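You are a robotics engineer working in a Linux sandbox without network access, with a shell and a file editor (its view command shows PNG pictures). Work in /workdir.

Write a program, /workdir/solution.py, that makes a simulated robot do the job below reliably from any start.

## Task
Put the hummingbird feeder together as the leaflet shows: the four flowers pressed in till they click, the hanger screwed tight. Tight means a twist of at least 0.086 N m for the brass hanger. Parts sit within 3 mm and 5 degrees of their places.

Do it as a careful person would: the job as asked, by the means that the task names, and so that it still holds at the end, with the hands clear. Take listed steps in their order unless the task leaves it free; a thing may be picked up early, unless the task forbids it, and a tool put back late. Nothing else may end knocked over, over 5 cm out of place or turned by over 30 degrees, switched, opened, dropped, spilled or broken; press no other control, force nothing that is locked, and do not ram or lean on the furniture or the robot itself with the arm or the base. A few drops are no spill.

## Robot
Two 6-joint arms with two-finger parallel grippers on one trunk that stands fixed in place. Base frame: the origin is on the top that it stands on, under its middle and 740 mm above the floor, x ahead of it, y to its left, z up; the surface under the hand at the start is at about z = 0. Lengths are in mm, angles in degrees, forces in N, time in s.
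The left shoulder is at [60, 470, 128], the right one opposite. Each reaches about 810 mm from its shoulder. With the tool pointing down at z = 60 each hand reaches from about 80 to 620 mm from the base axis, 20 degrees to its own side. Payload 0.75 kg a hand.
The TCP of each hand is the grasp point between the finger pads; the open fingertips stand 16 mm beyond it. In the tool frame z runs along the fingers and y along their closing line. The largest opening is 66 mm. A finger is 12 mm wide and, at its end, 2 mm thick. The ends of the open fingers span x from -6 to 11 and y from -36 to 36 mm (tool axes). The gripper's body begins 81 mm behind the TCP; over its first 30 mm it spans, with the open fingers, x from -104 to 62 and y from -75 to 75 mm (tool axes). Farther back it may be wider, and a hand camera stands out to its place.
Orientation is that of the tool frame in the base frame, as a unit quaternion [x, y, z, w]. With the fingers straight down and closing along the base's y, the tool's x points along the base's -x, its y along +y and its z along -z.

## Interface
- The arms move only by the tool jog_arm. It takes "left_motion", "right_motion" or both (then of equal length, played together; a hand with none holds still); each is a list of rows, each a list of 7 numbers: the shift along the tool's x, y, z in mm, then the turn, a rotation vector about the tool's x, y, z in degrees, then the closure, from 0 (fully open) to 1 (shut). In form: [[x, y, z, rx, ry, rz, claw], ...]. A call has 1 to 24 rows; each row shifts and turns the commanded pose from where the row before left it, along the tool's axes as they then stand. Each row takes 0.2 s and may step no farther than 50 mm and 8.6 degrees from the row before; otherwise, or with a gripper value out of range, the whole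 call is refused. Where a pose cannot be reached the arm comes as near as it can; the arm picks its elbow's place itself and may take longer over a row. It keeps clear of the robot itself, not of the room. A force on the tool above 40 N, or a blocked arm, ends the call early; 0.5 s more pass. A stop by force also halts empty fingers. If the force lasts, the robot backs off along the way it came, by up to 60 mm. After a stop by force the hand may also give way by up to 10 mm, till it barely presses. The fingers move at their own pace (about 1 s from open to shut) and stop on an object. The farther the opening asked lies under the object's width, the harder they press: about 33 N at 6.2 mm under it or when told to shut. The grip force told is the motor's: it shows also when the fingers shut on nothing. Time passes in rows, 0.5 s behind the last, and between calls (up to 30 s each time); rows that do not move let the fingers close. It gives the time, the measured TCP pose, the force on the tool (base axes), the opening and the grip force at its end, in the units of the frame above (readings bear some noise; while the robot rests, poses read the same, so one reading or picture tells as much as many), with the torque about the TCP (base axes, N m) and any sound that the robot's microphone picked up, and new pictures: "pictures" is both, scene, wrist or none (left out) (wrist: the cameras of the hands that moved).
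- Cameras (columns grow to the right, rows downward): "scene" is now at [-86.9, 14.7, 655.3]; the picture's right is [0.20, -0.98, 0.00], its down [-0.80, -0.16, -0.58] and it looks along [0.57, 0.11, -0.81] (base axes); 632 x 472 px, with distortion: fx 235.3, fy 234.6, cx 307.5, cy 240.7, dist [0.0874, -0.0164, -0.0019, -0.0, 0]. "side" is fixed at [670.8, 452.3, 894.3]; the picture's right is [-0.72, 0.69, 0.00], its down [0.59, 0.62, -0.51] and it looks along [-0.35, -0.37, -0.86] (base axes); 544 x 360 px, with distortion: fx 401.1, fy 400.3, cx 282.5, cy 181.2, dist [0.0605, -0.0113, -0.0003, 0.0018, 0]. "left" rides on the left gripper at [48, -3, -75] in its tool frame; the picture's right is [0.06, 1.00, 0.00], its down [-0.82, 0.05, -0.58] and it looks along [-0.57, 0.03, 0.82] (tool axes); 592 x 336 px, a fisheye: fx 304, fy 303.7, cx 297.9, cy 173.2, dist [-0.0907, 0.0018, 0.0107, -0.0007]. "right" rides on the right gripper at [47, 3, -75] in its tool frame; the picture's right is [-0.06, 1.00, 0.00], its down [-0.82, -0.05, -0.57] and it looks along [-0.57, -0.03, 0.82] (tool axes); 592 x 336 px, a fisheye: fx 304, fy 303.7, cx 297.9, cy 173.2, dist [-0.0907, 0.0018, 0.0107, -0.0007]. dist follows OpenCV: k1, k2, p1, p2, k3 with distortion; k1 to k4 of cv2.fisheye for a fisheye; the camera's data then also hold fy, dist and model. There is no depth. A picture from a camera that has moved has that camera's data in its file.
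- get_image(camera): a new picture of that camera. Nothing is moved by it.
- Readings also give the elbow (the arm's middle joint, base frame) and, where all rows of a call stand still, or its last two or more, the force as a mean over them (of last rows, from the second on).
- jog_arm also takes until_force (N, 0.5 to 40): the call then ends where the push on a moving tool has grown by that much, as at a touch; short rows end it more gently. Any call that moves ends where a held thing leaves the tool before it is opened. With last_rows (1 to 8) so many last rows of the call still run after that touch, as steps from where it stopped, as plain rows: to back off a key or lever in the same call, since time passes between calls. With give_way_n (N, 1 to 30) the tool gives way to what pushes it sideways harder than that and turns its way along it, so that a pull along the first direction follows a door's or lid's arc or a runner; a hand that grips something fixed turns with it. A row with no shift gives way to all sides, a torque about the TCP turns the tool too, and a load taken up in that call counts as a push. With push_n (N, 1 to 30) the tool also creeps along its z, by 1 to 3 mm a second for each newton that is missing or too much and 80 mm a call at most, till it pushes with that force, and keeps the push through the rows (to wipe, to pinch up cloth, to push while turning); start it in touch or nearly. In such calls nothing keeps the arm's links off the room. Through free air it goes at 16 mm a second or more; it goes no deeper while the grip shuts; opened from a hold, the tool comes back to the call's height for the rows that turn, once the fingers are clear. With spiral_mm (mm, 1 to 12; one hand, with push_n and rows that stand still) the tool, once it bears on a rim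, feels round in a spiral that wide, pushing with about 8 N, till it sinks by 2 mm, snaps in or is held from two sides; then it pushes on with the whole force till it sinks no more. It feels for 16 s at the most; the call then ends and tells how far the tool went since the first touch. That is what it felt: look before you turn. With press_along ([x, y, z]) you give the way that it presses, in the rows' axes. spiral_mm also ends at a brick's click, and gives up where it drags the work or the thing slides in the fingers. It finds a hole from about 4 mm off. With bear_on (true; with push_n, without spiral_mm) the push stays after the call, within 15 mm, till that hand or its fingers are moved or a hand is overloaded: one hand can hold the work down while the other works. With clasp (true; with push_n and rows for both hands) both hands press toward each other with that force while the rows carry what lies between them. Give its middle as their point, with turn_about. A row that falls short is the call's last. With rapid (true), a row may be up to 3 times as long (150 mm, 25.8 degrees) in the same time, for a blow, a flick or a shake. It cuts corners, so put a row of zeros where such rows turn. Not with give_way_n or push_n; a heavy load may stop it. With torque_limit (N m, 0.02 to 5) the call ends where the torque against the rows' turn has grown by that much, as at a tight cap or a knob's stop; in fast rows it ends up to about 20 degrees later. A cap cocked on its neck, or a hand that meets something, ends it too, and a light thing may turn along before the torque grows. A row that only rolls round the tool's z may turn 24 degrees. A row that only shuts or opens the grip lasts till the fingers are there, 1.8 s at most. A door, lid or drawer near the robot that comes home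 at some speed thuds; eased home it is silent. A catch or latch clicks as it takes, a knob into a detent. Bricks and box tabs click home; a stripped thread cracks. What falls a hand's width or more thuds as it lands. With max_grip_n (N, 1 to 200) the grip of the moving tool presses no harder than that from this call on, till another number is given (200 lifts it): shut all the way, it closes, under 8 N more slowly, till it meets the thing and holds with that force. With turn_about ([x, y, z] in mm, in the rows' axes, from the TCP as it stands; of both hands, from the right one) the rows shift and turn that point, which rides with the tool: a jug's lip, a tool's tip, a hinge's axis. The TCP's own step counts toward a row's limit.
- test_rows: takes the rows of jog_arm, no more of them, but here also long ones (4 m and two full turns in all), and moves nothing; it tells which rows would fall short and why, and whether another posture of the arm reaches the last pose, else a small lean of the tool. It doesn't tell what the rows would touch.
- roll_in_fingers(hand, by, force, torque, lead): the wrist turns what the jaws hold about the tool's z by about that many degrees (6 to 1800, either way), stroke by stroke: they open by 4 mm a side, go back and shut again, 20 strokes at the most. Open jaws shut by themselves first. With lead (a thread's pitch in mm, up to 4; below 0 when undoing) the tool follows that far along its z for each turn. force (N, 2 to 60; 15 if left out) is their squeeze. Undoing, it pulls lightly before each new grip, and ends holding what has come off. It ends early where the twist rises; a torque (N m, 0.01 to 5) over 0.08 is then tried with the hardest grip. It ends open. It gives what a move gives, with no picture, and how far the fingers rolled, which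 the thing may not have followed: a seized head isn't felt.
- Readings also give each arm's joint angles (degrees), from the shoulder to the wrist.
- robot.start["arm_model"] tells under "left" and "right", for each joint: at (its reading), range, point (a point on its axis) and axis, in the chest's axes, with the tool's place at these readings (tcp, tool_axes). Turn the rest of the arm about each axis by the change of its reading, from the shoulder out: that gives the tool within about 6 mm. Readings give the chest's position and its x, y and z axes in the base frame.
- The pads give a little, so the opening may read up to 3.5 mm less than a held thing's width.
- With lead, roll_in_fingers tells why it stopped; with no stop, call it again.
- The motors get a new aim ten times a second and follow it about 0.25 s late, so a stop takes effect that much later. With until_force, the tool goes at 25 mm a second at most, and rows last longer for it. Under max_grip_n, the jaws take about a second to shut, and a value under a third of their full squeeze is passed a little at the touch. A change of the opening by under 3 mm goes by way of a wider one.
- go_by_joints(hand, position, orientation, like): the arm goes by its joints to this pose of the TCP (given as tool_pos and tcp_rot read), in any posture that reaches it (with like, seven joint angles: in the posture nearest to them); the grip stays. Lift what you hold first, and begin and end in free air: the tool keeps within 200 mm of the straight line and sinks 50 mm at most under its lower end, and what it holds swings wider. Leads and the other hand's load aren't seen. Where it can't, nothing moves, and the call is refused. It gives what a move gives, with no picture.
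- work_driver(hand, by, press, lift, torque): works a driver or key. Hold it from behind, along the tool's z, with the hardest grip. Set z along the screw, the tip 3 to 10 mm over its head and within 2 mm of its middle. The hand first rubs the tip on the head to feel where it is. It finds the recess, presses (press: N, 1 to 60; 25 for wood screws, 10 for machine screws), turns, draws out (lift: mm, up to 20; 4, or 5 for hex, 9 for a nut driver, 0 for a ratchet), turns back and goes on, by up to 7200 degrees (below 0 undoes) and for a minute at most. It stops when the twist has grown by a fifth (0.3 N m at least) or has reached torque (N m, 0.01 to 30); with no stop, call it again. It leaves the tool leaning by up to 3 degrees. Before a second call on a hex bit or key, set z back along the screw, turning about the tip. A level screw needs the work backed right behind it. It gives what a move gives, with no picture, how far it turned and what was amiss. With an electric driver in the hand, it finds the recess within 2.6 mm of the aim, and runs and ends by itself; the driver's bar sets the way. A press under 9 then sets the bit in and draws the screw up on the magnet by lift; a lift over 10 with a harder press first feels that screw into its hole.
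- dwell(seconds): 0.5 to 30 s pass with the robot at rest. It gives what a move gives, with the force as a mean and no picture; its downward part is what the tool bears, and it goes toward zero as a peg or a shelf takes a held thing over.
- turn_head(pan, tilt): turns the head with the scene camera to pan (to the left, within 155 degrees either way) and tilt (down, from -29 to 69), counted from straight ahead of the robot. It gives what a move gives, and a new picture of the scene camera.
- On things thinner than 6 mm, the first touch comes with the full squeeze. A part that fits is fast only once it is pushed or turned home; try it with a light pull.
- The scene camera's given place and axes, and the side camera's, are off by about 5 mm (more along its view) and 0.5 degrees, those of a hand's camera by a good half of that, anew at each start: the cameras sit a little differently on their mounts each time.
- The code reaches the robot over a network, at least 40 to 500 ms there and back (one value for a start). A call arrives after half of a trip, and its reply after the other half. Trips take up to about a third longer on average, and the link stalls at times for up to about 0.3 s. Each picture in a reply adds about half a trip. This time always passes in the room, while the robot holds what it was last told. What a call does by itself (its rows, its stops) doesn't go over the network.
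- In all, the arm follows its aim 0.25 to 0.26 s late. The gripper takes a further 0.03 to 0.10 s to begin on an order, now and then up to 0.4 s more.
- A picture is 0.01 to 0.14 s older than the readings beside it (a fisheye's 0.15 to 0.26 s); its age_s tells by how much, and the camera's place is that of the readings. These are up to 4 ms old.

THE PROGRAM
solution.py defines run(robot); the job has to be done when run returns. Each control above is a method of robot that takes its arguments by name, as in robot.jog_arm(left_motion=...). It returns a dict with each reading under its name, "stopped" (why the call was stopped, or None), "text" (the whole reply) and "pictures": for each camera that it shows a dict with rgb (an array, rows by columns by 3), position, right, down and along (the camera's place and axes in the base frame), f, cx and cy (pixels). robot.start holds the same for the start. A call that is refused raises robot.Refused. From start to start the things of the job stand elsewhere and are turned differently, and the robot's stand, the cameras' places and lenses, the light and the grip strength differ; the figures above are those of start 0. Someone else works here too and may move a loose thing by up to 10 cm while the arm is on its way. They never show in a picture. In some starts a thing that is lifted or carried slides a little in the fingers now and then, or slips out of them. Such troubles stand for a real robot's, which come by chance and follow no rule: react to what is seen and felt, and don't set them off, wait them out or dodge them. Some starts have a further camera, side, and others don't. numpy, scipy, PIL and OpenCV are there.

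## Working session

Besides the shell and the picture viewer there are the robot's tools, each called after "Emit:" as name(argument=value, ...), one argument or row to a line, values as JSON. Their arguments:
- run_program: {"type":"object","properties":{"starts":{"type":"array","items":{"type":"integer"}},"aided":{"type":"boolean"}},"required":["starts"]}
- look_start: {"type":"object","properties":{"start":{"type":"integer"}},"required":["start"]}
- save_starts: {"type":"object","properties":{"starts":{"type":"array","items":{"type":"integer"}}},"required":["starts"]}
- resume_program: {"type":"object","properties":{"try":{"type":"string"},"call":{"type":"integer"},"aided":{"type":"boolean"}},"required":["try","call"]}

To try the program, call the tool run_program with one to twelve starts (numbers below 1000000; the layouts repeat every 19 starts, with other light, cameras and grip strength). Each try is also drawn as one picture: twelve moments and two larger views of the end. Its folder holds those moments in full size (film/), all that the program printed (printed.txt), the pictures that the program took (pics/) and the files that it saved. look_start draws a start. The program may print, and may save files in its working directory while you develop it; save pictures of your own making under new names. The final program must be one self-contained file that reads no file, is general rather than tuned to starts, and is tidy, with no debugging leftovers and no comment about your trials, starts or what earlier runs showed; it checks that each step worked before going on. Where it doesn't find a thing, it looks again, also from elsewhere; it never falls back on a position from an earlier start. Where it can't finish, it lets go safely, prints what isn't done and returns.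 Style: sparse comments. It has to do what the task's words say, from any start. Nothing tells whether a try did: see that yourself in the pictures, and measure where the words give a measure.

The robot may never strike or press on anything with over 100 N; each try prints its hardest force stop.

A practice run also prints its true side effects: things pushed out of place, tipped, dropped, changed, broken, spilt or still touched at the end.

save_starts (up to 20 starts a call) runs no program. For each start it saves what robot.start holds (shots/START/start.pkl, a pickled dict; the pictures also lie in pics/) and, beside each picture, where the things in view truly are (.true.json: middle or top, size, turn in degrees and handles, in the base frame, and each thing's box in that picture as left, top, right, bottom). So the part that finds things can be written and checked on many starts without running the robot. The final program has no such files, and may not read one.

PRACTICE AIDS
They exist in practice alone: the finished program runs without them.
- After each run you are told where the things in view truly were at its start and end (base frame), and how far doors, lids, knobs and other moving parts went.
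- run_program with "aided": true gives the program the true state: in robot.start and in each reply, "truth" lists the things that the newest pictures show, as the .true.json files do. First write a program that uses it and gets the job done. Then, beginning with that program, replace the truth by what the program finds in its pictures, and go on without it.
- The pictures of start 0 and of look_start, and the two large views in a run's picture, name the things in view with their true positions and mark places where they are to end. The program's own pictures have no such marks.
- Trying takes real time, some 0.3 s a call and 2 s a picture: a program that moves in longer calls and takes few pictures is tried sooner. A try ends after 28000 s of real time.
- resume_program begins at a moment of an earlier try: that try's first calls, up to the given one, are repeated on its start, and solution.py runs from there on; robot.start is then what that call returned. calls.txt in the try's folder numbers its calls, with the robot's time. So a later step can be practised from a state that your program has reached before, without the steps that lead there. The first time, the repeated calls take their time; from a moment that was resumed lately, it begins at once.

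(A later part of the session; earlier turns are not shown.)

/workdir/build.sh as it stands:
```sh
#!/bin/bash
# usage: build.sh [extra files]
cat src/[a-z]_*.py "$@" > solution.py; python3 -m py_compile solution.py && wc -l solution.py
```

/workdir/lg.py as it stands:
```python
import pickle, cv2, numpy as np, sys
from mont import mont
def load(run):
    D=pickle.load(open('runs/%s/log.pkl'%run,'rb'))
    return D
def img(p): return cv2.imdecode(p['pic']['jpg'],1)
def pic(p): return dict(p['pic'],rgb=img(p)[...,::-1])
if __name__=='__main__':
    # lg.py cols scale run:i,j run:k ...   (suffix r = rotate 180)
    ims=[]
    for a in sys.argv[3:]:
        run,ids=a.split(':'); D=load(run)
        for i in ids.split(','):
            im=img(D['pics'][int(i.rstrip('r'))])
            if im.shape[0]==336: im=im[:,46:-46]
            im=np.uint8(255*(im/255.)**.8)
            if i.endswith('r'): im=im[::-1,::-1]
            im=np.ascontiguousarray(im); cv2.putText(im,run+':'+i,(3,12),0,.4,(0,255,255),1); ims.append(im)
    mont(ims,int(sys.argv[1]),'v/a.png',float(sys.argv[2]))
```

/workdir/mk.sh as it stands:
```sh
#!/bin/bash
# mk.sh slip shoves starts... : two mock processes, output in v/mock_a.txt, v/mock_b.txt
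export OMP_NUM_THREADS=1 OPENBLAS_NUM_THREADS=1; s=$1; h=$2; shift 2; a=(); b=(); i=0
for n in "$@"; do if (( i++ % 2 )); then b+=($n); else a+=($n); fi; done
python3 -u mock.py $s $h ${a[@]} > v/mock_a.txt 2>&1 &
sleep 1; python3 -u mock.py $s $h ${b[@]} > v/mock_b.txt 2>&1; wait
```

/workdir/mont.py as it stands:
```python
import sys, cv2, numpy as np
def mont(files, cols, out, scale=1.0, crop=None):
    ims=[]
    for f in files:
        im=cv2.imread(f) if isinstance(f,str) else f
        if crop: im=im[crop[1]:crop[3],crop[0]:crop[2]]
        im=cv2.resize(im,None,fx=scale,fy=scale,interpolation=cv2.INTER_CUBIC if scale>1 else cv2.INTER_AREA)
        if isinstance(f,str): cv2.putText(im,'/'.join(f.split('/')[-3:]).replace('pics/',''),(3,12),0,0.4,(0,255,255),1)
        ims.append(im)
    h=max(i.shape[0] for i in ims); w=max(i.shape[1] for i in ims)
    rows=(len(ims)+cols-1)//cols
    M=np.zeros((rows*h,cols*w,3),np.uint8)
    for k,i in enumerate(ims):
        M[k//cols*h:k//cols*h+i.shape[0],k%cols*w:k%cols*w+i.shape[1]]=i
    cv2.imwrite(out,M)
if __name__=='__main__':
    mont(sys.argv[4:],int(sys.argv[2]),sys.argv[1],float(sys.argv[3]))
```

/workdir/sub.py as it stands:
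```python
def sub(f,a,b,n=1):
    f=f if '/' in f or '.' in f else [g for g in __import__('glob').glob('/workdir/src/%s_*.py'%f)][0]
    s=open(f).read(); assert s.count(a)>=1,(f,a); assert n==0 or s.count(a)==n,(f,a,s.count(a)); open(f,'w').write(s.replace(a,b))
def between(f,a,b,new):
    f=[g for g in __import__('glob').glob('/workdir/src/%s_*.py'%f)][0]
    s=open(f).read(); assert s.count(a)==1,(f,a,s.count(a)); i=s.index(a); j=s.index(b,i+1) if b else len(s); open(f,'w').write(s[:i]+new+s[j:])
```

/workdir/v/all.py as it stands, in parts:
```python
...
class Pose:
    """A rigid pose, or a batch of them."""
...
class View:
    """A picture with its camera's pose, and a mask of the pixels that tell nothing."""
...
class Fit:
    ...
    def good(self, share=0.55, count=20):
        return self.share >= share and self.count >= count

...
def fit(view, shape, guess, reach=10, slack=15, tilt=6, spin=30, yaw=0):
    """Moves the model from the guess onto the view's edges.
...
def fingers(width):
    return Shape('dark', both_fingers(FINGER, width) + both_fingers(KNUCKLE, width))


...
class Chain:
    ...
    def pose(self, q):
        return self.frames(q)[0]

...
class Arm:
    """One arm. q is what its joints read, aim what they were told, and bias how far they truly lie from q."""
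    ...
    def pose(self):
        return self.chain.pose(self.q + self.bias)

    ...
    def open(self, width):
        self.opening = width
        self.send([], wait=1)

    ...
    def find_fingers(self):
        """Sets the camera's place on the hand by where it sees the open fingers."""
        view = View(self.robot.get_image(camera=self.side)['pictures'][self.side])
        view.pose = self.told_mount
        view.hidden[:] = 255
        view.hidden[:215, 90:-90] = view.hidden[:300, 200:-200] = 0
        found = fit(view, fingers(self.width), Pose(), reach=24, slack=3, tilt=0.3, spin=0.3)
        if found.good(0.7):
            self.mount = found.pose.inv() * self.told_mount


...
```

```bash
cd /workdir && cat dev.py | head -60; ls shots; cat > t31.py <<'EOF'
import pickle, glob, sys
from dev import *
for d in sorted(glob.glob('shots/*/start.pkl')):
    s = pickle.load(open(d,'rb'))
    class R: start = s
    for side in ('left','right'):
        arm = Arm(R, side, [])
        view = View(s['pictures'][side])
        view.pose = arm.told_mount
        view.hidden[:] = 255
        view.hidden[:215, 90:-90] = view.hidden[:300, 200:-200] = 0
        out = []
        for dx in (0, -4, 4):
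            f = fit(view, fingers(arm.width), Pose([dx,0,0]), reach=24, slack=3, tilt=0.3, spin=0.3)
            out.append('%.2f/%d %s' % (f.share, f.count, np.round(f.pose.p,1)))
        print(d.split('/')[1], side, ' | '.join(out))
EOF
python3 t31.py
```

```text
import glob,pickle,json,sys,time
exec(compile(''.join(open(f).read() for f in sorted(glob.glob('/workdir/src/[a-z]_*.py'))),'/workdir/v/all.py','exec'))
open('/workdir/v/all.py','w').write(''.join(open(f).read() for f in sorted(glob.glob('/workdir/src/[a-z]_*.py'))))
np.set_printoptions(precision=2,suppress=True,linewidth=200)
from lg import load,img,pic
from mont import mont
KINDS={k.name.split()[-1]:k for k in (BASIN,)+STEPS}
KINDS['feeder']=copy.copy(COVER); KINDS['feeder'].shape=COVER_ON_BASIN
def ev(a,b): return a.error_to(b)*[1,1,1,57.3,57.3,57.3]
def draw(v,shape,pose,size=300,box=None):
    X,D,off=(np.concatenate(x) for x in zip(*[match_edges(v,q,pose,2) for q in (shape,shape.inset) if q]))
    uv=v.project(pose(shape.points)); lo=np.maximum(uv.min(0)-8,0); hi=np.minimum(uv.max(0)+8,v.rgb.shape[1::-1]); c=(lo+hi)/2; w=max(20,(hi-lo).max())
    if box: c,w=np.array(box[:2]),box[2]
    s=size/w; M=np.array([[s,0,size/2-s*c[0]],[0,s,size/2-s*c[1]]])
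    im=cv2.warpAffine(np.uint8(255*(np.clip(v.rgb[...,::-1],0,255)/255)**.8),M,(size,size),flags=cv2.INTER_CUBIC)
    for p,o in zip(v.project(pose(X)),off):
        cv2.circle(im,tuple(np.int32((M@np.r_[p,1])*16)),14,(0,255,0) if abs(o)<1 else (255,0,255),-1,cv2.LINE_AA,4)
    return im
def read_pose(r,h): return Pose(r[h+'_tool_pos'],Rotation.from_quat(r[h+'_tcp_rot']).as_matrix())
def logged_view(L,n):
    """view with the pose from the readings, the hand's pose, fingers masked"""
    e=L['pics'][n]; h=e['h']; ch=L.setdefault('ch'+h,None) or Chain(L['start']['arm_model'][h],np.array(L['start']['chest position'])); L['ch'+h]=ch
    v=View(pic(e)); hand=ch.pose(ch.joints(read_pose(e['r'],h))+e['bias'][h]); v.pose=hand*Pose(**e['mount'][h])
    return v.without([(fingers(e['r'][h+'_grip_width']),hand)]),hand
def truth_of(e,name,near=None):
    t=[t for t in e['truth'] or [] if t['name'].endswith(name)]
    return min(t,key=lambda t:0 if near is None else norm(np.array(t['centre'])-near)) if t else None
0
1
10
1000
11
12
13
14
15
16
17
18
19
2
21
23
24
29
3
32
35
37
4
40
5
54321
6
7
8
9
999999
0 left 0.99/155 [-0.5 -0.5  0.4] | 0.99/155 [-0.5 -0.5  0.4] | 0.99/155 [-0.5 -0.5  0.4]
0 right 0.99/161 [1.6 0.2 1.4] | 0.99/161 [1.6 0.2 1.4] | 0.99/161 [1.6 0.2 1.4]
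1 left 1.00/157 [ 0.2  1.2 -1. ] | 1.00/157 [ 0.2  1.2 -1. ] | 1.00/157 [ 0.2  1.2 -1. ]
1 right 1.00/153 [ 1.7 -3.8 -4.3] | 1.00/153 [ 1.7 -3.8 -4.3] | 1.00/153 [ 1.7 -3.8 -4.3]
10 left 0.98/157 [-3.8 -0.5  5. ] | 0.98/157 [-3.8 -0.5  5. ] | 0.98/157 [-3.8 -0.5  5. ]
10 right 1.00/160 [-1.  -3.   4.1] | 1.00/160 [-1.  -3.   4.1] | 1.00/160 [-1.  -3.   4.1]
1000 left 0.99/157 [-1.6 -3.6 -0.7] | 0.99/157 [-1.6 -3.6 -0.7] | 0.99/157 [-1.6 -3.6 -0.7]
1000 right 0.75/116 [-1.6 -0.3  0.8] | 0.75/115 [-1.6 -0.3  0.8] | 0.75/115 [-1.6 -0.3  0.8]
11 left 0.93/152 [ 2.8 -0.4  1.8] | 0.93/152 [ 2.8 -0.4  1.8] | 0.93/152 [ 2.8 -0.4  1.8]
11 right 1.00/163 [-2.1  0.3  6.4] | 1.00/163 [-2.1  0.3  6.4] | 1.00/163 [-2.1  0.3  6.4]
12 left 0.98/156 [ 1.6  1.3 -0.4] | 0.98/156 [ 1.6  1.3 -0.4] | 0.98/156 [ 1.6  1.3 -0.4]
12 right 0.95/153 [-2.9 -0.9  6.2] | 0.95/153 [-2.9 -0.9  6.2] | 0.95/153 [-2.9 -0.9  6.2]
13 left 0.98/157 [ 0.7  3.5 -0. ] | 0.98/157 [ 0.7  3.5 -0. ] | 0.98/157 [ 0.7  3.5 -0. ]
13 right 1.00/159 [0.6 3.8 1.7] | 1.00/159 [0.6 3.8 1.7] | 1.00/159 [0.6 3.8 1.7]
14 left 0.97/153 [ 0.2 -5.4  0.5] | 0.97/153 [ 0.2 -5.4  0.5] | 0.97/153 [ 0.2 -5.4  0.5]
14 right 0.99/157 [-1.7 -0.4  1.4] | 1.00/158 [-1.7 -0.4  1.4] | 0.99/157 [-1.7 -0.4  1.4]
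15 left 0.99/153 [ 0.9 -1.7 -2.3] | 0.99/154 [ 0.9 -1.7 -2.2] | 0.99/154 [ 0.9 -1.7 -2.3]
15 right 0.98/161 [-2.2  2.6  5.5] | 0.98/161 [-2.2  2.6  5.6] | 0.98/161 [-2.2  2.6  5.5]
16 left 0.95/155 [-1.3 -2.4  2. ] | 0.95/155 [-1.3 -2.4  2. ] | 0.95/155 [-1.3 -2.4  2. ]
16 right 1.00/160 [1.5 1.2 1.8] | 1.00/160 [1.5 1.2 1.8] | 1.00/160 [1.5 1.2 1.8]
17 left 0.97/153 [-0.8 -1.9 -0.5] | 0.97/153 [-0.8 -1.9 -0.5] | 0.97/153 [-0.8 -1.9 -0.5]
17 right 1.00/159 [-3.5  1.4  6. ] | 1.00/159 [-3.5  1.4  6. ] | 1.00/159 [-3.5  1.4  6. ]
18 left 0.82/129 [-0.7 -0.6  0.3] | 0.82/129 [-0.7 -0.6  0.3] | 0.82/129 [-0.7 -0.6  0.3]
18 right 0.93/147 [ 1.9 -1.5 -1.2] | 0.93/147 [ 1.9 -1.5 -1.2] | 0.94/148 [ 1.9 -1.5 -1.2]
19 left 0.99/159 [-1.3 -0.4  0.5] | 0.99/159 [-1.3 -0.4  0.5] | 0.99/159 [-1.3 -0.4  0.5]
19 right 0.99/156 [ 2.9  3.5 -1.5] | 0.99/156 [ 2.9  3.5 -1.5] | 0.99/156 [ 2.9  3.5 -1.5]
2 left 1.00/155 [-0.7  1.1  0.4] | 1.00/155 [-0.7  1.1  0.4] | 1.00/155 [-0.7  1.1  0.4]
2 right 0.92/142 [-1.2 -1.6 -2.3] | 0.92/142 [-1.2 -1.6 -2.3] | 0.92/142 [-1.2 -1.6 -2.3]
21 left 0.99/158 [-0.5 -2.7  0.1] | 0.99/158 [-0.5 -2.7  0.2] | 0.99/158 [-0.5 -2.7  0.1]
21 right 1.00/165 [4.4 0.2 1.1] | 1.00/165 [4.4 0.2 1.1] | 1.00/166 [4.4 0.2 1.1]
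23 left 0.87/141 [1.5 0.9 0.3] | 0.87/141 [1.5 0.9 0.3] | 0.87/141 [1.5 0.9 0.3]
23 right 0.97/155 [ 0.8 -0.7  1.1] | 0.97/155 [ 0.8 -0.7  1.1] | 0.97/155 [ 0.8 -0.7  1.1]
24 left 0.98/152 [ 7.  -0.  -8.3] | 0.98/152 [ 7.  -0.  -8.3] | 0.98/152 [ 7.  -0.  -8.3]
24 right 0.99/155 [-1.   1.2  0. ] | 0.99/155 [-1.   1.2  0. ] | 0.99/155 [-1.   1.2  0. ]
29 left 0.99/152 [-2.5 -0.5 -0. ] | 0.99/152 [-2.5 -0.5  0. ] | 0.99/152 [-2.5 -0.5 -0. ]
29 right 0.99/150 [-1.9  0.3 -3.3] | 0.99/150 [-1.9  0.3 -3.3] | 0.99/150 [-1.9  0.3 -3.3]
3 left 0.97/156 [ 1.6 -0.5  2.1] | 0.98/157 [ 1.6 -0.5  2.1] | 0.97/156 [ 1.6 -0.5  2.1]
3 right 1.00/158 [-0.5  0.5  0.7] | 1.00/158 [-0.5  0.5  0.7] | 1.00/158 [-0.5  0.5  0.7]
32 left 0.95/154 [ 4.2  1.  -1.5] | 0.95/154 [ 4.2  1.  -1.5] | 0.95/154 [ 4.2  1.  -1.5]
32 right 0.98/155 [ 1.8 -0.2 -1.8] | 0.98/155 [ 1.8 -0.2 -1.8] | 0.98/155 [ 1.8 -0.2 -1.8]
35 left 0.97/155 [-1.   0.7  0. ] | 0.97/155 [-1.   0.7  0. ] | 0.97/155 [-1.   0.7  0. ]
35 right 1.00/154 [-3.8  1.7  2.2] | 1.00/154 [-3.8  1.7  2.2] | 1.00/154 [-3.8  1.7  2.2]
37 left 1.00/153 [-1.8  0.9 -2.3] | 1.00/153 [-1.8  0.9 -2.2] | 1.00/153 [-1.8  0.9 -2.3]
37 right 0.92/142 [-3.7 -2.6  1.7] | 0.92/142 [-3.7 -2.6  1.7] | 0.92/142 [-3.7 -2.6  1.7]
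4 left 0.94/144 [ 3.9 -4.1 -8.3] | 0.94/144 [ 3.9 -4.1 -8.3] | 0.94/144 [ 3.9 -4.1 -8.3]
4 right 0.98/160 [1.8 1.5 1.8] | 0.98/160 [1.8 1.5 1.8] | 0.98/160 [1.8 1.5 1.8]
40 left 0.99/155 [ 0.3 -2.1 -0.6] | 0.99/155 [ 0.3 -2.1 -0.6] | 0.99/155 [ 0.3 -2.1 -0.6]
40 right 0.98/156 [ 3.4  0.3 -3.6] | 0.98/156 [ 3.4  0.3 -3.6] | 0.98/156 [ 3.4  0.3 -3.6]
5 left 0.98/151 [-0.8  0.9 -3. ] | 0.98/151 [-0.8  0.9 -3. ] | 0.98/151 [-0.8  0.9 -3. ]
5 right 1.00/141 [-4.7  0.7 -6.6] | 1.00/141 [-4.7  0.7 -6.6] | 1.00/141 [-4.7  0.7 -6.6]
54321 left 1.00/147 [-1.7  1.3 -7.1] | 1.00/147 [-1.7  1.3 -7.1] | 1.00/147 [-1.7  1.3 -7.1]
54321 right 1.00/159 [-1.8  1.8  4.2] | 1.00/159 [-1.8  1.8  4.2] | 1.00/159 [-1.7  1.8  4.2]
6 left 0.99/153 [-0.7 -0.7 -1.7] | 0.99/153 [-0.7 -0.7 -1.7] | 0.99/153 [-0.7 -0.7 -1.7]
6 right 0.96/152 [ 3.1 -2.1 -3.2] | 0.96/152 [ 3.1 -2.1 -3.2] | 0.96/152 [ 3.1 -2.1 -3.2]
7 left 1.00/155 [ 1.7  0.1 -3.6] | 1.00/155 [ 1.7  0.1 -3.6] | 1.00/155 [ 1.7  0.1 -3.6]
7 right 1.00/154 [-7.3  1.1  5.9] | 1.00/154 [-7.3  1.1  5.9] | 1.00/154 [-7.3  1.1  5.9]
8 left 1.00/161 [ 2.8 -2.9 -2.9] | 1.00/161 [ 2.8 -2.9 -2.9] | 1.00/161 [ 2.8 -2.9 -2.9]
8 right 1.00/158 [-0.7  0.8  1.5] | 1.00/158 [-0.7  0.8  1.5] | 1.00/158 [-0.7  0.8  1.5]
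9 left 0.99/155 [ 0.9  0.5 -2.7] | 0.99/155 [ 0.9  0.5 -2.7] | 0.99/155 [ 0.9  0.5 -2.7]
9 right 0.99/161 [ 4.3  2.6 -1.6] | 0.99/161 [ 4.3  2.6 -1.6] | 0.99/161 [ 4.3  2.6 -1.6]
999999 left 1.00/154 [-6.5  2.4  2.3] | 1.00/154 [-6.5  2.4  2.3] | 1.00/154 [-6.5  2.4  2.3]
999999 right 0.99/156 [ 2.1  0.7 -1.1] | 0.99/156 [ 2.1  0.7 -1.1] | 0.99/156 [ 2.1  0.7 -1.1]
```

```bash
cd /workdir && python3 - <<'EOF'
from sub import *
sub('d','if found.good(0.7):\n            self.mount','if found.good():\n            self.mount')
EOF
./build.sh exp/logger.py && sed -n 1,200p mock.py | head -60; timeout 500 ./mk.sh 0.02 1 13 1 6 9; cat v/mock_a.txt v/mock_b.txt
```

```text
1852 solution.py
# dev: crude kinematic stand-in for the robot, to shake out the job's logic
from dev import *
import os
COL={BASIN:(190,50,50),COVER:(170,35,35),FLOWER:(215,180,50),CUP:(30,100,50),HANGER:(160,130,55)}
class Mock:
    class Refused(Exception): pass
    def __init__(s,n,slip=0,shove=0):
        s.rng=np.random.default_rng(n); st=pickle.load(open('shots/%d/start.pkl'%(n%19),'rb')); s.st=st; s.slip,s.shove=slip,shove
        T=json.load(open(glob.glob('shots/%d/pics/*scene.true.json'%(n%19))[0]))['things']; s.things=[]; s.leaf=Pose([690,200,0],turn(UP,-90)); s.clock=0; s.calls=s.npics=0
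        for t in T:
            nm=t['name'].split()[-1]; c=np.array(t['centre'])*LEVEL
            if nm=='board': s.board=upright(c,t['yaw'])
            elif nm=='leaflet': s.leaf=upright(c,t['yaw'])
            elif nm in KINDS:
                k=KINDS[nm]; tilt=min(k.tilts,key=lambda x:abs(x-t['tilt'])); s.things.append(Thing(k,k.resting(c+(16 if t['foot_top_z'][0]>10 else 0)*UP,tilt,t['yaw']-(79 if 0<tilt<90 else 90))))
        s.basin=[t for t in s.things if t.kind is BASIN][0]; s.on=[s.basin]; s.turned=0
        s.A={}
        for h in ('left','right'):
            a=Arm.__new__(Arm); a.side=h; a.heard=''; a.chain=Chain(st['arm_model'][h],np.array(st['chest position'])); a.read(st)
            a.mount=a.chain.pose(a.q).inv()*View(st['pictures'][h]).pose; a.bias=s.rng.normal(size=6)*BIAS_SPREAD*.8; a.aim=a.q+a.chain.sag(a.q)*1.1; a.cmd=a.chain.pose(a.aim); a.play=np.zeros(6); a.held=None; a.opening=66; a.twist=0; a.force=0
            a.cam=a.mount.moved(np.r_[s.rng.normal(size=3)*1.5,s.rng.normal(size=3)*.003]); s.A[h]=a
        s.room=Room(list(s.A.values())); s.room.board=s.board; s.room.loose=s.things
        L=s.leaf.inv()(lattice(XS,YS,0)); s.room.tall=np.float32(norm(excess(abs(L[:,:2]),np.array([210,96])))).reshape(len(XS),len(YS))+8
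        s.start=dict(s.reply(),arm_model=st['arm_model'],pictures={h:s.picture(h) for h in s.A}); s.start['chest position']=st['chest position']; s.bad=set()
    def reply(s,stopped=None,text='',heard=None):
        r=dict(stopped=stopped,text=text,clock=s.clock,heard=heard); s.calls+=1
        for h,a in s.A.items():
            P=a.chain.pose(a.q); r.update({h+'_tool_pos':P.p.round(1),h+'_tcp_rot':Rotation.from_matrix(P.R).as_quat().round(3),h+'_joint angles':np.insert(a.q,2,0).round(1),h+'_grip_width':a.width,h+'_torque':np.array([0,0,a.twist+s.rng.normal()*.03]),h+'_wrist_force':np.array([0,0,a.force])})
        return r
    def picture(s,h):
        s.npics+=1; p=dict(s.st['pictures'][h]); v=View(p)
        if h=='scene':
            R=turn(EY,55)@np.array([[0,0,1],[-1,0,0],[0,-1,0.]]); told=Pose([-87,0,655],R); v.pose=told.moved(np.array([3,-4,3,.005,-.004,.003]))
        else: a=s.A[h]; told=(a.chain.pose(a.q)*a.mount).shifted([1.2,-1,.6]); v.pose=a.pose*a.cam
        H,W=v.hidden.shape; im=np.zeros((H*2,W*2,3),np.uint8); im[:]=(140,155,175); items=[]
        def px(X): return np.int32(np.clip(v.project(X)*2+.5,-4000,4000)*8)
        def poly(X,c):
            if (v.pose.inv()(X)[:,2]>5).all(): cv2.fillConvexPoly(im,cv2.convexHull(px(X)),c,8,3)
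        if h=='scene':
            for i in range(14):
                for j in range(9): poly(s.leaf([[-210+30*(i+u),-96+10*(j+w),30*(j+w)] for u in (0,1) for w in (0,1)]),[(230,230,220),(170,40,40),(215,180,50)][(i+2*j)%3])
        poly(s.board(BOARD.points),(190,140,95))
        def key(t): return (t not in s.on[:2] and not (t.kind in (BASIN,COVER) and t.pose.p[2]<5), t.kind is not BASIN, t.pose.p[2]>40, -norm(t.pose.p-v.pose.p))
        def shape(S,P,c):
            for hull in S.hulls: poly(P(hull),(45,70,45) if S.shows_top_only(P.inv()(v.pose.p)) else c)
            for hull in S.top or []: poly(P(hull),c)
            for line,r in S.tubes:
                X=P(line); side=unit(np.cross(np.gradient(X,axis=0),X-v.pose.p))*r
                for k in range(0,len(X)-1,3): k2=min(k+3,len(X)-1); poly(np.array([X[k]+side[k],X[k]-side[k],X[k2]+side[k2],X[k2]-side[k2]]),c)
            if (P.inv()(v.pose.p))[2]>25:
                for x,y,z,r,o in S.rims: poly(P(circle(r,z)+[x,y,0]),c if o>0 else tuple(int(u*.55) for u in c))
        for t in sorted(s.things,key=key):
            S=t.kind.shape; shape(S,t.pose,COL[t.kind])
            if S.drum: poly(t.pose(lathe((73,0),(73,30))),(215,220,230))
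            if t is s.on[-1 if len(s.on)<2 else 1]: poly(s.basin.pose(BASIN.shape.inset.points),COL[HANGER])
        for a in s.A.values(): shape(fingers(a.width),a.pose,(25,25,28))
        im=cv2.GaussianBlur(cv2.resize(im,(W,H),interpolation=cv2.INTER_AREA),(0,0),.6)+s.rng.normal(size=(H,W,1))
        p.update(rgb=np.uint8(np.clip(im,0,255)),position=told.p,right=told.R[:,0].round(4),down=told.R[:,1].round(4),along=told.R[:,2].round(4)); s.lastpic=p['rgb']; return p
    def get_image(s,camera): s.clock+=.4; return dict(pictures={camera:s.picture(camera)})
    def turn_head(s,pan,tilt): s.clock+=1; return dict(s.reply(),pictures={'scene':s.picture('scene')})
== start 13
   grasp left basin [-0.33 -0.1   1.1 ] lean 1 world 1 q [-54.  19.  97.  -0.  63.  -1.]
   put basin tilt 0 low 2.5 [220.86  10.68   0.  ]
   grasp left cover [-0.63 -0.28  1.45] lean 0 world 0 q [-9. 25. 95. -0. 58.  2.]
   SLIP OUT cover
Setback: the left arm stopped: the held thing left the tool
   TOUCH 50 left basin -2.2 [221.42   8.99  74.54] None
Setback: no cover is to be seen
Setback: no cover is to be seen
Setback: no cover is to be seen
Setback: no cover is to be seen
Setback: no cover is to be seen
Setback: no cover is to be seen
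Setback: no cover is to be seen
Not done: cover, flower, flower, flower, flower, ant guard cup, hanger
== end 13 on 2 turned 0 clock 759 calls 265 pics 231 real 70 bias err 0.68
== start 6
   grasp right basin [-0.47  0.23  0.7 ] lean 0 world 0 q [ 49.  34.  70.  -3.  74. -14.]
   put basin tilt 0 low 0.1 [224.47   8.94   0.  ]
   grasp left cover [-0.5  -0.81  0.43] lean 0 world 0 q [-47.  26.  91.   0.  61.  -0.]
   SLIDE
   SLIDE
Fitted the cover, 0.2 mm from its place.
   grasp right flower [-0.74  0.06  1.68] lean 0 world 0 q [ 66.  12. 114.  -3.  51. -27.]
   SLIDE
Fitted the flower, 0.1 mm from its place.
   grasp right flower [-0.37  0.67  1.17] lean 0 world 0 q [ 55.   8. 120.  -3.  49. -43.]
   SLIDE
Fitted the flower, 0.2 mm from its place.
   grasp right flower [-1.44 -0.49  0.84] lean 5 world 5 q [ 28.  17. 107.  -5.  49.  13.]
Fitted the flower, 0.1 mm from its place.
   grasp right flower [-1.38  0.38  0.7 ] lean 0 world 0 q [15. 23. 97. -3. 58. 45.]
   SLIDE
Fitted the flower, 0.1 mm from its place.
   grasp left ant guard cup [-0.58  0.4   0.69] lean 0 world 0 q [-73.   3. 129.   0.  47.  -2.]
   SHOVE basin
Setback: the cover is not to be seen
Setback: no way to handle the basin
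Setback: no way to handle the basin
Setback: no way to handle the basin
Setback: no way to handle the basin
Setback: no way to handle the basin
Setback: no way to handle the basin
Setback: no way to handle the basin
Not done: ant guard cup, hanger
== end 6 on 7 turned 0 clock 399 calls 164 pics 113 real 33 bias err 0.25
== start 1
   grasp left basin [-0.13  0.06  1.21] lean 0 world 0 q [-54.  29.  77.   3.  71.  -1.]
   put basin tilt 0 low 0.1 [212.27  18.84   0.  ]
   grasp left cover [-0.9  -0.67  0.83] lean 0 world 0 q [ -7.  -7. 138.   3.  46.  -2.]
   SLIDE
   SLIP OUT cover
   put cover tilt 3 low 120.3 [346.36 256.83   0.  ]
Setback: the left arm stopped: the held thing left the tool
   grasp left cover [-0.16  0.34  0.35] lean 0 world 0 q [-37.  11. 115.   3.  51. -23.]
Fitted the cover, 0.1 mm from its place.
   grasp right flower [-0.1   0.45  1.58] lean 0 world 0 q [ 58.   9. 120.  -1.  52.   4.]
   SLIDE
   SLIP OUT flower
Setback: the right arm stopped: the held thing left the tool
   SHOVE hanger
   grasp left flower [-0.91  0.82  0.25] lean -71 world 3 q [-76.  38.  65.   6.  73. -59.]
   put flower tilt 74 low -0.0 [411.8   37.03   0.  ]
   grasp left flower [-0.36  0.29  1.34] lean -35 world 39 q [-40.  32.  92. -47.  37.  84.]
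   SLIP OUT flower
Setback: the left arm stopped: the held thing left the tool
   grasp left flower [-1.31 -0.02  1.11] lean -39 world 35 q [-49.  22. 108. -13.  14.  21.]
   SLIDE
Fitted the flower, 0.1 mm from its place.
   grasp right flower [-0.73 -0.44  1.19] lean 20 world 20 q [43. 55. 41.  1. 64. -7.]
Fitted the flower, 0.1 mm from its place.
   grasp right flower [-0.89  0.37  1.8 ] lean 0 world 0 q [ 31.  37.  74.  -1.  70. -15.]
   SLIP OUT flower
Setback: the right arm stopped: the held thing left the tool
Setback: no way to handle the flower
Setback: no way to handle the flower
   grasp right flower [-0.44  0.15  1.25] lean 0 world 0 q [26. 29. 88. -1. 63. 20.]
   SLIDE
Fitted the flower, 0.3 mm from its place.
Setback: no way to handle the flower
Setback: no way to handle the flower
Setback: no way to handle the flower
Setback: no way to handle the flower
Setback: no way to handle the flower
Setback: no way to handle the flower
Setback: no way to handle the flower
Setback: no way to handle the flower
Not done: flower, ant guard cup, hanger
== end 1 on 5 turned 0 clock 475 calls 198 pics 124 real 64 bias err 0.43
== start 9
   grasp left basin [-1.33  0.14  0.31] lean 10 world 10 q [-54.  41.  59.  -2.  69.   5.]
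   put basin tilt 0 low -0.3 [352.3  -22.63   0.  ]
   grasp left cover [-0.34 -0.34  0.77] lean 5 world 5 q [-51. -16. 149.  -2.  41.   8.]
   SLIP OUT cover
Setback: the left arm stopped: the held thing left the tool
Setback: no cover is to be seen
Setback: no cover is to be seen
   SHOVE ant guard cup
Setback: no cover is to be seen
   grasp right basin [-0.57 -0.13  0.84] lean 0 world 0 q [57. 39. 58. -1. 82. -6.]
   put basin tilt 0 low 0.5 [280.21  -9.74   0.  ]
Setback: no cover is to be seen
Setback: no cover is to be seen
Setback: no cover is to be seen
Setback: no cover is to be seen
Not done: cover, flower, flower, flower, flower, ant guard cup, hanger
== end 9 on 2 turned 0 clock 861 calls 314 pics 268 real 77 bias err 0.27
```

Emit:
run_program(
  starts=[100,102,104,105,107,108,110,111,113,114,135,137],
  aided=true,
)

```text
start 100: the program ran to its end; ended at 615 s after 394 calls; force stops 0; side effects: none; picture: runs/015_start100/film.png
truly, at the start (base frame, mm): feeder basin middle [372.0, 87.0, 39.0], turned 138.0 degrees; feeder cover middle [456.0, 388.0, 14.0], turned -61.0 degrees; ant guard cup middle [256.0, 344.0, 11.0], turned 160.0 degrees; brass hanger middle [382.0, -141.0, 58.0], turned 88.0 degrees; feeder flower middle [460.0, -356.0, 12.0], turned -163.0 degrees; feeder flower middle [238.0, -177.0, 12.0], turned 126.0 degrees; feeder flower middle [503.0, -161.0, 12.0], turned 90.0 degrees; feeder flower middle [499.0, -267.0, 12.0], turned -137.0 degrees; drying board middle [352.0, -197.0, 14.0], turned -95.0 degrees; feeder leaflet middle [692.0, 228.0, 133.0], turned -94.0 degrees
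truly, at the end (base frame, mm): feeder basin middle [211.0, 20.0, 39.0], turned 108.0 degrees; feeder cover middle [211.0, 20.0, 34.0], turned -132.0 degrees; ant guard cup middle [211.0, 20.0, 59.0], turned 105.0 degrees; brass hanger middle [211.0, 20.0, 111.0], turned 34.0 degrees; feeder flower middle [175.0, 52.0, 35.0], turned -77.0 degrees; feeder flower middle [243.0, 55.0, 35.0], turned 33.0 degrees; feeder flower middle [179.0, -16.0, 35.0], turned -10.0 degrees; feeder flower middle [247.0, -12.0, 35.0], turned -80.0 degrees; drying board middle [352.0, -197.0, 14.0], turned -95.0 degrees
Fitted the cover, 1.2 mm from its place.
Fitted the flower, 1.5 mm from its place.
Setback: the flower is not where it was
Fitted the flower, 1.1 mm from its place.
Fitted the flower, 1.1 mm from its place.
Fitted the flower, 0.3 mm from its place.
Fitted the ant guard cup, 0.8 mm from its place.
Fitted the hanger, 0.1 mm from its place.
The feeder is put together.

start 102: the program ran to its end; ended at 552 s after 384 calls; force stops 0; side effects: none; picture: runs/015_start102/film.png
truly, at the start (base frame, mm): feeder basin middle [218.0, 49.0, 39.0], turned -102.0 degrees; feeder cover middle [316.0, 280.0, 14.0], turned -101.0 degrees; ant guard cup middle [143.0, 259.0, 11.0], turned 160.0 degrees; brass hanger middle [237.0, -204.0, 58.0], turned 92.0 degrees; feeder flower middle [547.0, -119.0, 12.0], turned 24.0 degrees; feeder flower middle [409.0, -61.0, 12.0], turned 84.0 degrees; feeder flower middle [240.0, -125.0, 12.0], turned 91.0 degrees; feeder flower middle [384.0, 0.0, 12.0], turned 168.0 degrees; drying board middle [283.0, -272.0, 14.0], turned -90.0 degrees; feeder leaflet middle [584.0, 268.0, 133.0], turned -86.0 degrees
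truly, at the end (base frame, mm): feeder basin middle [224.0, 9.0, 39.0], turned -116.0 degrees; feeder cover middle [224.0, 9.0, 34.0], turned -146.0 degrees; ant guard cup middle [224.0, 9.0, 59.0], turned 130.0 degrees; brass hanger middle [224.0, 9.0, 111.0], turned 40.0 degrees; feeder flower middle [264.0, 36.0, 35.0], turned 22.0 degrees; feeder flower middle [251.0, -31.0, 35.0], turned 110.0 degrees; feeder flower middle [184.0, -18.0, 35.0], turned 110.0 degrees; feeder flower middle [197.0, 49.0, 35.0], turned 137.0 degrees; drying board middle [283.0, -272.0, 14.0], turned -90.0 degrees; feeder leaflet middle [584.0, 268.0, 133.0], turned -86.0 degrees
Fitted the cover, 0.9 mm from its place.
Fitted the flower, 0.9 mm from its place.
Fitted the flower, 1.2 mm from its place.
Fitted the flower, 1.0 mm from its place.
Fitted the flower, 0.5 mm from its place.
Fitted the ant guard cup, 1.0 mm from its place.
Fitted the hanger, 0.5 mm from its place.
The feeder is put together.

start 104: the program ran to its end; ended at 624 s after 412 calls; force stops 0; side effects: none; picture: runs/015_start104/film.png
truly, at the start (base frame, mm): feeder basin middle [391.0, 4.0, 39.0], turned 167.0 degrees; feeder cover middle [192.0, 300.0, 14.0], turned 137.0 degrees; ant guard cup middle [224.0, 36.0, 11.0], turned 179.0 degrees; brass hanger middle [490.0, -255.0, 42.0], turned -160.0 degrees; feeder flower middle [362.0, -145.0, 12.0], turned 90.0 degrees; feeder flower middle [214.0, -115.0, 12.0], turned -31.0 degrees; feeder flower middle [150.0, -229.0, 12.0], turned -36.0 degrees; feeder flower middle [480.0, -183.0, 12.0], turned 129.0 degrees; drying board middle [370.0, -280.0, 14.0], turned -90.0 degrees; feeder leaflet middle [702.0, 88.0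, 133.0], turned -88.0 degrees
truly, at the end (base frame, mm): feeder basin middle [340.0, -19.0, 39.0], turned 151.0 degrees; feeder cover middle [340.0, -19.0, 34.0], turned 92.0 degrees; ant guard cup middle [340.0, -18.0, 59.0], turned -119.0 degrees; brass hanger middle [340.0, -19.0, 111.0], turned -174.0 degrees; feeder flower middle [341.0, -66.0, 35.0], turned 49.0 degrees; feeder flower middle [292.0, -20.0, 35.0], turned -53.0 degrees; feeder flower middle [339.0, 29.0, 35.0], turned -51.0 degrees; feeder flower middle [388.0, -17.0, 35.0], turned -149.0 degrees; drying board middle [370.0, -280.0, 14.0], turned -90.0 degrees
Fitted the cover, 0.6 mm from its place.
Fitted the flower, 0.6 mm from its place.
Fitted the flower, 0.4 mm from its place.
Fitted the flower, 0.5 mm from its place.
Fitted the flower, 0.7 mm from its place.
Setback: the ant guard cup is not where it was
Setback: the ant guard cup is not where it was
Fitted the ant guard cup, 1.0 mm from its place.
Fitted the hanger, 1.7 mm from its place.
The feeder is put together.

start 105: the program ran to its end; ended at 743 s after 461 calls; force stops 0; side effects: none; picture: runs/015_start105/film.png
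truly, at the start (base frame, mm): feeder basin middle [364.0, 141.0, 39.0], turned 79.0 degrees; feeder cover middle [356.0, 435.0, 14.0], turned 165.0 degrees; ant guard cup middle [107.0, 106.0, 11.0], turned -176.0 degrees; brass hanger middle [265.0, -272.0, 42.0], turned 140.0 degrees; feeder flower middle [466.0, -219.0, 12.0], turned -164.0 degrees; feeder flower middle [279.0, -37.0, 12.0], turned -86.0 degrees; feeder flower middle [491.0, -27.0, 12.0], turned 52.0 degrees; feeder flower middle [291.0, -66.0, 11.0], turned 11.0 degrees; drying board middle [370.0, -180.0, 14.0], turned -90.0 degrees; feeder leaflet middle [679.0, 297.0, 133.0], turned -88.0 degrees
truly, at the end (base frame, mm): feeder basin middle [226.0, -25.0, 39.0], turned 29.0 degrees; feeder cover middle [226.0, -26.0, 34.0], turned 115.0 degrees; ant guard cup middle [225.0, -25.0, 59.0], turned 166.0 degrees; brass hanger middle [226.0, -25.0, 111.0], turned -148.0 degrees; feeder flower middle [205.0, 17.0, 35.0], turned -91.0 degrees; feeder flower middle [183.0, -46.0, 35.0], turned -141.0 degrees; feeder flower middle [269.0, -5.0, 35.0], turned 35.0 degrees; feeder flower middle [247.0, -69.0, 35.0], turned 42.0 degrees; drying board middle [371.0, -181.0, 14.0], turned -90.0 degrees; feeder leaflet middle [679.0, 297.0, 133.0], turned -88.0 degrees
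Fitted the cover, 0.6 mm from its place.
Fitted the flower, 1.0 mm from its place.
Setback: no way to handle the flower
Fitted the flower, 2.5 mm from its place.
Fitted the flower, 0.3 mm from its place.
Fitted the flower, 0.9 mm from its place.
Fitted the ant guard cup, 1.5 mm from its place.
Fitted the hanger, 1.1 mm from its place.
The feeder is put together.

start 107: the program ran to its end; ended at 656 s after 406 calls; force stops 0; side effects: none; picture: runs/015_start107/film.png
truly, at the start (base frame, mm): feeder basin middle [188.0, 85.0, 39.0], turned -94.0 degrees; feeder cover middle [296.0, 356.0, 14.0], turned 4.0 degrees; ant guard cup middle [158.0, 284.0, 11.0], turned -44.0 degrees; brass hanger middle [189.0, -114.0, 58.0], turned -100.0 degrees; feeder flower middle [305.0, -188.0, 12.0], turned 166.0 degrees; feeder flower middle [423.0, -194.0, 12.0], turned -106.0 degrees; feeder flower middle [356.0, 9.0, 12.0], turned 140.0 degrees; feeder flower middle [137.0, -300.0, 12.0], turned -11.0 degrees; drying board middle [188.0, -184.0, 14.0], turned -92.0 degrees; feeder leaflet middle [532.0, 138.0, 133.0], turned -88.0 degrees
truly, at the end (base frame, mm): feeder basin middle [236.0, 26.0, 39.0], turned -129.0 degrees; feeder cover middle [237.0, 26.0, 34.0], turned -71.0 degrees; ant guard cup middle [236.0, 26.0, 59.0], turned -91.0 degrees; brass hanger middle [236.0, 26.0, 111.0], turned -155.0 degrees; feeder flower middle [191.0, 10.0, 35.0], turned 166.0 degrees; feeder flower middle [252.0, -19.0, 35.0], turned -30.0 degrees; feeder flower middle [221.0, 72.0, 35.0], turned 137.0 degrees; feeder flower middle [282.0, 42.0, 35.0], turned -50.0 degrees; drying board middle [188.0, -184.0, 14.0], turned -92.0 degrees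; feeder leaflet middle [532.0, 138.0, 133.0], turned -88.0 degrees
Fitted the cover, 0.7 mm from its place.
Fitted the flower, 0.7 mm from its place.
Fitted the flower, 0.8 mm from its place.
Fitted the flower, 1.1 mm from its place.
Fitted the flower, 0.7 mm from its place.
Fitted the ant guard cup, 1.4 mm from its place.
Fitted the hanger, 1.6 mm from its place.
The feeder is put together.

start 108: the program ran to its end; ended at 658 s after 450 calls; force stops 0; side effects: none; picture: runs/015_start108/film.png
truly, at the start (base frame, mm): feeder basin middle [313.0, 139.0, 39.0], turned 23.0 degrees; feeder cover middle [491.0, 415.0, 14.0], turned -10.0 degrees; ant guard cup middle [211.0, 311.0, 11.0], turned 120.0 degrees; brass hanger middle [408.0, -320.0, 42.0], turned 164.0 degrees; feeder flower middle [251.0, -240.0, 12.0], turned -22.0 degrees; feeder flower middle [516.0, -50.0, 12.0], turned -75.0 degrees; feeder flower middle [301.0, -316.0, 11.0], turned 151.0 degrees; feeder flower middle [537.0, 72.0, 12.0], turned -102.0 degrees; drying board middle [370.0, -180.0, 14.0], turned -90.0 degrees; feeder leaflet middle [712.0, 185.0, 133.0], turned -90.0 degrees
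truly, at the end (base frame, mm): feeder basin middle [205.0, 18.0, 39.0], turned -16.0 degrees; feeder cover middle [204.0, 17.0, 34.0], turned -140.0 degrees; ant guard cup middle [204.0, 18.0, 59.0], turned 77.0 degrees; brass hanger middle [205.0, 18.0, 111.0], turned -149.0 degrees; feeder flower middle [167.0, -14.0, 35.0], turned 1.0 degrees; feeder flower middle [241.0, 48.0, 35.0], turned -58.0 degrees; feeder flower middle [235.0, -19.0, 35.0], turned -15.0 degrees; feeder flower middle [173.0, 54.0, 35.0], turned -5.0 degrees; drying board middle [370.0, -180.0, 14.0], turned -90.0 degrees
Setback: the left arm stopped: stopped in row 7 (left hand): the held thing left the tool; the commanded pose is now the measured one
Fitted the cover, 0.6 mm from its place.
Fitted the flower, 0.6 mm from its place.
Fitted the flower, 1.0 mm from its place.
Fitted the flower, 1.3 mm from its place.
Fitted the flower, 0.6 mm from its place.
Fitted the ant guard cup, 0.9 mm from its place.
Fitted the hanger, 1.0 mm from its place.
The feeder is put together.

start 110: the program ran to its end; ended at 665 s after 406 calls; force stops 0; side effects: none; picture: runs/015_start110/film.png
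truly, at the start (base frame, mm): feeder basin middle [422.0, 172.0, 39.0], turned 172.0 degrees; feeder cover middle [256.0, 422.0, 14.0], turned 160.0 degrees; ant guard cup middle [160.0, 174.0, 11.0], turned -150.0 degrees; brass hanger middle [235.0, -156.0, 42.0], turned -8.0 degrees; feeder flower middle [555.0, -47.0, 11.0], turned 31.0 degrees; feeder flower middle [305.0, -54.0, 12.0], turned 5.0 degrees; feeder flower middle [442.0, -315.0, 12.0], turned 79.0 degrees; feeder flower middle [211.0, -212.0, 12.0], turned 140.0 degrees; drying board middle [466.0, -121.0, 14.0], turned -85.0 degrees; feeder leaflet middle [672.0, 231.0, 133.0], turned -91.0 degrees
truly, at the end (base frame, mm): feeder basin middle [231.0, -6.0, 39.0], turned 120.0 degrees; feeder cover middle [232.0, -6.0, 34.0], turned 90.0 degrees; ant guard cup middle [232.0, -6.0, 59.0], turned -117.0 degrees; brass hanger middle [231.0, -6.0, 111.0], turned 31.0 degrees; feeder flower middle [280.0, -6.0, 35.0], turned -118.0 degrees; feeder flower middle [232.0, -54.0, 35.0], turned -72.0 degrees; feeder flower middle [184.0, -6.0, 35.0], turned 108.0 degrees; feeder flower middle [232.0, 42.0, 35.0], turned 135.0 degrees; drying board middle [466.0, -121.0, 14.0], turned -85.0 degrees
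Fitted the cover, 0.9 mm from its place.
Fitted the flower, 1.0 mm from its place.
Fitted the flower, 0.8 mm from its place.
Fitted the flower, 2.1 mm from its place.
Fitted the flower, 0.8 mm from its place.
Fitted the ant guard cup, 0.7 mm from its place.
Fitted the hanger, 1.3 mm from its place.
The feeder is put together.

start 111: the program ran to its end; ended at 684 s after 430 calls; force stops 0; side effects: none; picture: runs/015_start111/film.png
truly, at the start (base frame, mm): feeder basin middle [270.0, 27.0, 39.0], turned -166.0 degrees; feeder cover middle [366.0, 266.0, 14.0], turned 25.0 degrees; ant guard cup middle [195.0, 350.0, 11.0], turned -38.0 degrees; brass hanger middle [204.0, -259.0, 7.0], turned 124.0 degrees; feeder flower middle [521.0, -314.0, 12.0], turned -24.0 degrees; feeder flower middle [114.0, -92.0, 12.0], turned -85.0 degrees; feeder flower middle [504.0, -111.0, 12.0], turned -17.0 degrees; feeder flower middle [383.0, -393.0, 12.0], turned -28.0 degrees; drying board middle [320.0, -230.0, 14.0], turned -90.0 degrees; feeder leaflet middle [666.0, 159.0, 133.0], turned -91.0 degrees
truly, at the end (base frame, mm): feeder basin middle [229.0, -8.0, 39.0], turned 160.0 degrees; feeder cover middle [230.0, -9.0, 34.0], turned -50.0 degrees; ant guard cup middle [230.0, -8.0, 59.0], turned -89.0 degrees; brass hanger middle [229.0, -8.0, 111.0], turned 27.0 degrees; feeder flower middle [266.0, 22.0, 35.0], turned 2.0 degrees; feeder flower middle [193.0, -40.0, 35.0], turned -87.0 degrees; feeder flower middle [199.0, 28.0, 35.0], turned -120.0 degrees; feeder flower middle [261.0, -46.0, 35.0], turned -59.0 degrees; drying board middle [320.0, -230.0, 14.0], turned -90.0 degrees
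Fitted the cover, 0.8 mm from its place.
Fitted the flower, 0.8 mm from its place.
Fitted the flower, 0.6 mm from its place.
Fitted the flower, 1.9 mm from its place.
Fitted the flower, 0.7 mm from its place.
Fitted the ant guard cup, 1.7 mm from its place.
Fitted the hanger, 2.3 mm from its place.
The feeder is put together.

start 113: the program ran to its end; ended at 604 s after 395 calls; force stops 0; side effects: none; picture: runs/015_start113/film.png
truly, at the start (base frame, mm): feeder basin middle [269.0, -67.0, 39.0], turned 87.0 degrees; feeder cover middle [311.0, 308.0, 14.0], turned 20.0 degrees; ant guard cup middle [34.0, 245.0, 11.0], turned 120.0 degrees; brass hanger middle [86.0, -261.0, 42.0], turned -109.0 degrees; feeder flower middle [290.0, -525.0, 12.0], turned 124.0 degrees; feeder flower middle [364.0, -371.0, 12.0], turned -20.0 degrees; feeder flower middle [127.0, -329.0, 12.0], turned 104.0 degrees; feeder flower middle [420.0, -307.0, 12.0], turned -126.0 degrees; drying board middle [220.0, -330.0, 14.0], turned -90.0 degrees; canning jar middle [570.0, 800.0, 59.0], turned -101.0 degrees
truly, at the end (base frame, mm): feeder basin middle [263.0, -60.0, 39.0], turned 71.0 degrees; feeder cover middle [262.0, -60.0, 34.0], turned -19.0 degrees; ant guard cup middle [262.0, -60.0, 59.0], turned 167.0 degrees; brass hanger middle [263.0, -60.0, 111.0], turned -165.0 degrees; feeder flower middle [308.0, -75.0, 35.0], turned -106.0 degrees; feeder flower middle [278.0, -14.0, 35.0], turned -1.0 degrees; feeder flower middle [247.0, -105.0, 35.0], turned 103.0 degrees; feeder flower middle [217.0, -45.0, 35.0], turned 96.0 degrees; drying board middle [220.0, -330.0, 14.0], turned -90.0 degrees
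Fitted the cover, 0.9 mm from its place.
Fitted the flower, 0.9 mm from its place.
Fitted the flower, 0.9 mm from its place.
Fitted the flower, 0.2 mm from its place.
Fitted the flower, 0.8 mm from its place.
Setback: no clear way for the left arm
Fitted the ant guard cup, 0.6 mm from its place.
Fitted the hanger, 1.4 mm from its place.
The feeder is put together.

start 114: the program ran to its end; ended at 616 s after 416 calls; force stops 0; side effects: none; picture: runs/015_start114/film.png
truly, at the start (base frame, mm): feeder basin middle [440.0, 10.0, 39.0], turned 91.0 degrees; feeder cover middle [533.0, 336.0, 14.0], turned -132.0 degrees; ant guard cup middle [230.0, 251.0, 11.0], turned 48.0 degrees; brass hanger middle [263.0, -154.0, 42.0], turned -116.0 degrees; feeder flower middle [495.0, -237.0, 12.0], turned -26.0 degrees; feeder flower middle [479.0, -129.0, 12.0], turned 141.0 degrees; feeder flower middle [270.0, 10.0, 12.0], turned -39.0 degrees; feeder flower middle [238.0, -267.0, 12.0], turned 150.0 degrees; drying board middle [370.0, -280.0, 14.0], turned -90.0 degrees; feeder leaflet middle [651.0, -5.0, 133.0], turned -90.0 degrees
truly, at the end (base frame, mm): feeder basin middle [231.0, 0.0, 39.0], turned 44.0 degrees; feeder cover middle [231.0, -1.0, 34.0], turned 132.0 degrees; ant guard cup middle [232.0, 0.0, 59.0], turned 5.0 degrees; brass hanger middle [231.0, 0.0, 111.0], turned -149.0 degrees; feeder flower middle [199.0, 35.0, 35.0], turned -27.0 degrees; feeder flower middle [263.0, -37.0, 35.0], turned 131.0 degrees; feeder flower middle [267.0, 31.0, 35.0], turned -107.0 degrees; feeder flower middle [196.0, -33.0, 35.0], turned 162.0 degrees; drying board middle [370.0, -280.0, 14.0], turned -90.0 degrees
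Fitted the cover, 0.5 mm from its place.
Fitted the flower, 0.7 mm from its place.
Fitted the flower, 0.9 mm from its place.
Fitted the flower, 0.8 mm from its place.
Fitted the flower, 0.3 mm from its place.
Fitted the ant guard cup, 0.8 mm from its place.
Fitted the hanger, 0.6 mm from its place.
The feeder is put together.

start 135: the program ran to its end; ended at 811 s after 425 calls; force stops 0; side effects: none; picture: runs/015_start135/film.png
truly, at the start (base frame, mm): feeder basin middle [402.0, 85.0, 39.0], turned -21.0 degrees; feeder cover middle [413.0, 483.0, 14.0], turned 17.0 degrees; ant guard cup middle [376.0, 285.0, 11.0], turned -107.0 degrees; brass hanger middle [400.0, -278.0, 58.0], turned 50.0 degrees; feeder flower middle [248.0, -258.0, 12.0], turned -168.0 degrees; feeder flower middle [496.0, -118.0, 12.0], turned 142.0 degrees; feeder flower middle [253.0, -342.0, 12.0], turned 149.0 degrees; feeder flower middle [211.0, -93.0, 12.0], turned 151.0 degrees; drying board middle [370.0, -180.0, 14.0], turned -90.0 degrees; feeder leaflet middle [675.0, 286.0, 133.0], turned -93.0 degrees
truly, at the end (base frame, mm): feeder basin middle [214.0, 8.0, 39.0], turned -58.0 degrees; feeder cover middle [215.0, 8.0, 34.0], turned -58.0 degrees; ant guard cup middle [215.0, 8.0, 59.0], turned -178.0 degrees; brass hanger middle [214.0, 8.0, 111.0], turned 31.0 degrees; feeder flower middle [256.0, 33.0, 35.0], turned -60.0 degrees; feeder flower middle [241.0, -33.0, 35.0], turned -178.0 degrees; feeder flower middle [189.0, 48.0, 35.0], turned -152.0 degrees; feeder flower middle [175.0, -18.0, 35.0], turned 120.0 degrees; drying board middle [370.0, -180.0, 14.0], turned -90.0 degrees; feeder leaflet middle [675.0,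 286.0, 133.0], turned -93.0 degrees
Fitted the cover, 1.2 mm from its place.
Fitted the flower, 0.9 mm from its place.
Fitted the flower, 1.2 mm from its place.
Fitted the flower, 0.8 mm from its place.
Fitted the flower, 0.3 mm from its place.
Fitted the ant guard cup, 1.1 mm from its place.
Fitted the hanger, 1.3 mm from its place.
The feeder is put together.

start 137: the program ran to its end; ended at 788 s after 617 calls; force stops 0; side effects: none; picture: runs/015_start137/film.png
truly, at the start (base frame, mm): feeder basin middle [379.0, 40.0, 39.0], turned -40.0 degrees; feeder cover middle [366.0, 303.0, 14.0], turned -106.0 degrees; ant guard cup middle [195.0, 213.0, 11.0], turned -179.0 degrees; brass hanger middle [321.0, -431.0, 7.0], turned -8.0 degrees; feeder flower middle [200.0, -162.0, 12.0], turned 3.0 degrees; feeder flower middle [488.0, -372.0, 12.0], turned -152.0 degrees; feeder flower middle [174.0, -216.0, 12.0], turned -8.0 degrees; feeder flower middle [458.0, -152.0, 12.0], turned 34.0 degrees; drying board middle [351.0, -271.0, 14.0], turned -89.0 degrees; feeder leaflet middle [709.0, 126.0, 133.0], turned -89.0 degrees
truly, at the end (base frame, mm): feeder basin middle [200.0, -6.0, 39.0], turned -108.0 degrees; feeder cover middle [201.0, -6.0, 34.0], turned 162.0 degrees; ant guard cup middle [200.0, -5.0, 59.0], turned 99.0 degrees; brass hanger middle [200.0, -6.0, 112.0], turned -145.0 degrees; feeder flower middle [155.0, 9.0, 35.0], turned -43.0 degrees; feeder flower middle [186.0, -51.0, 35.0], turned -139.0 degrees; feeder flower middle [215.0, 40.0, 35.0], turned -27.0 degrees; feeder flower middle [246.0, -20.0, 35.0], turned -14.0 degrees; drying board middle [351.0, -271.0, 14.0], turned -89.0 degrees
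Fitted the cover, 0.9 mm from its place.
Fitted the flower, 0.7 mm from its place.
Fitted the flower, 0.5 mm from its place.
Fitted the flower, 0.9 mm from its place.
Fitted the flower, 0.9 mm from its place.
Fitted the ant guard cup, 1.7 mm from its place.
Setback: the right arm stopped: stopped in row 8 (right hand): the held thing left the tool; the commanded pose is now the measured one
Fitted the hanger, 0.8 mm from its place.
The feeder is put together.
```

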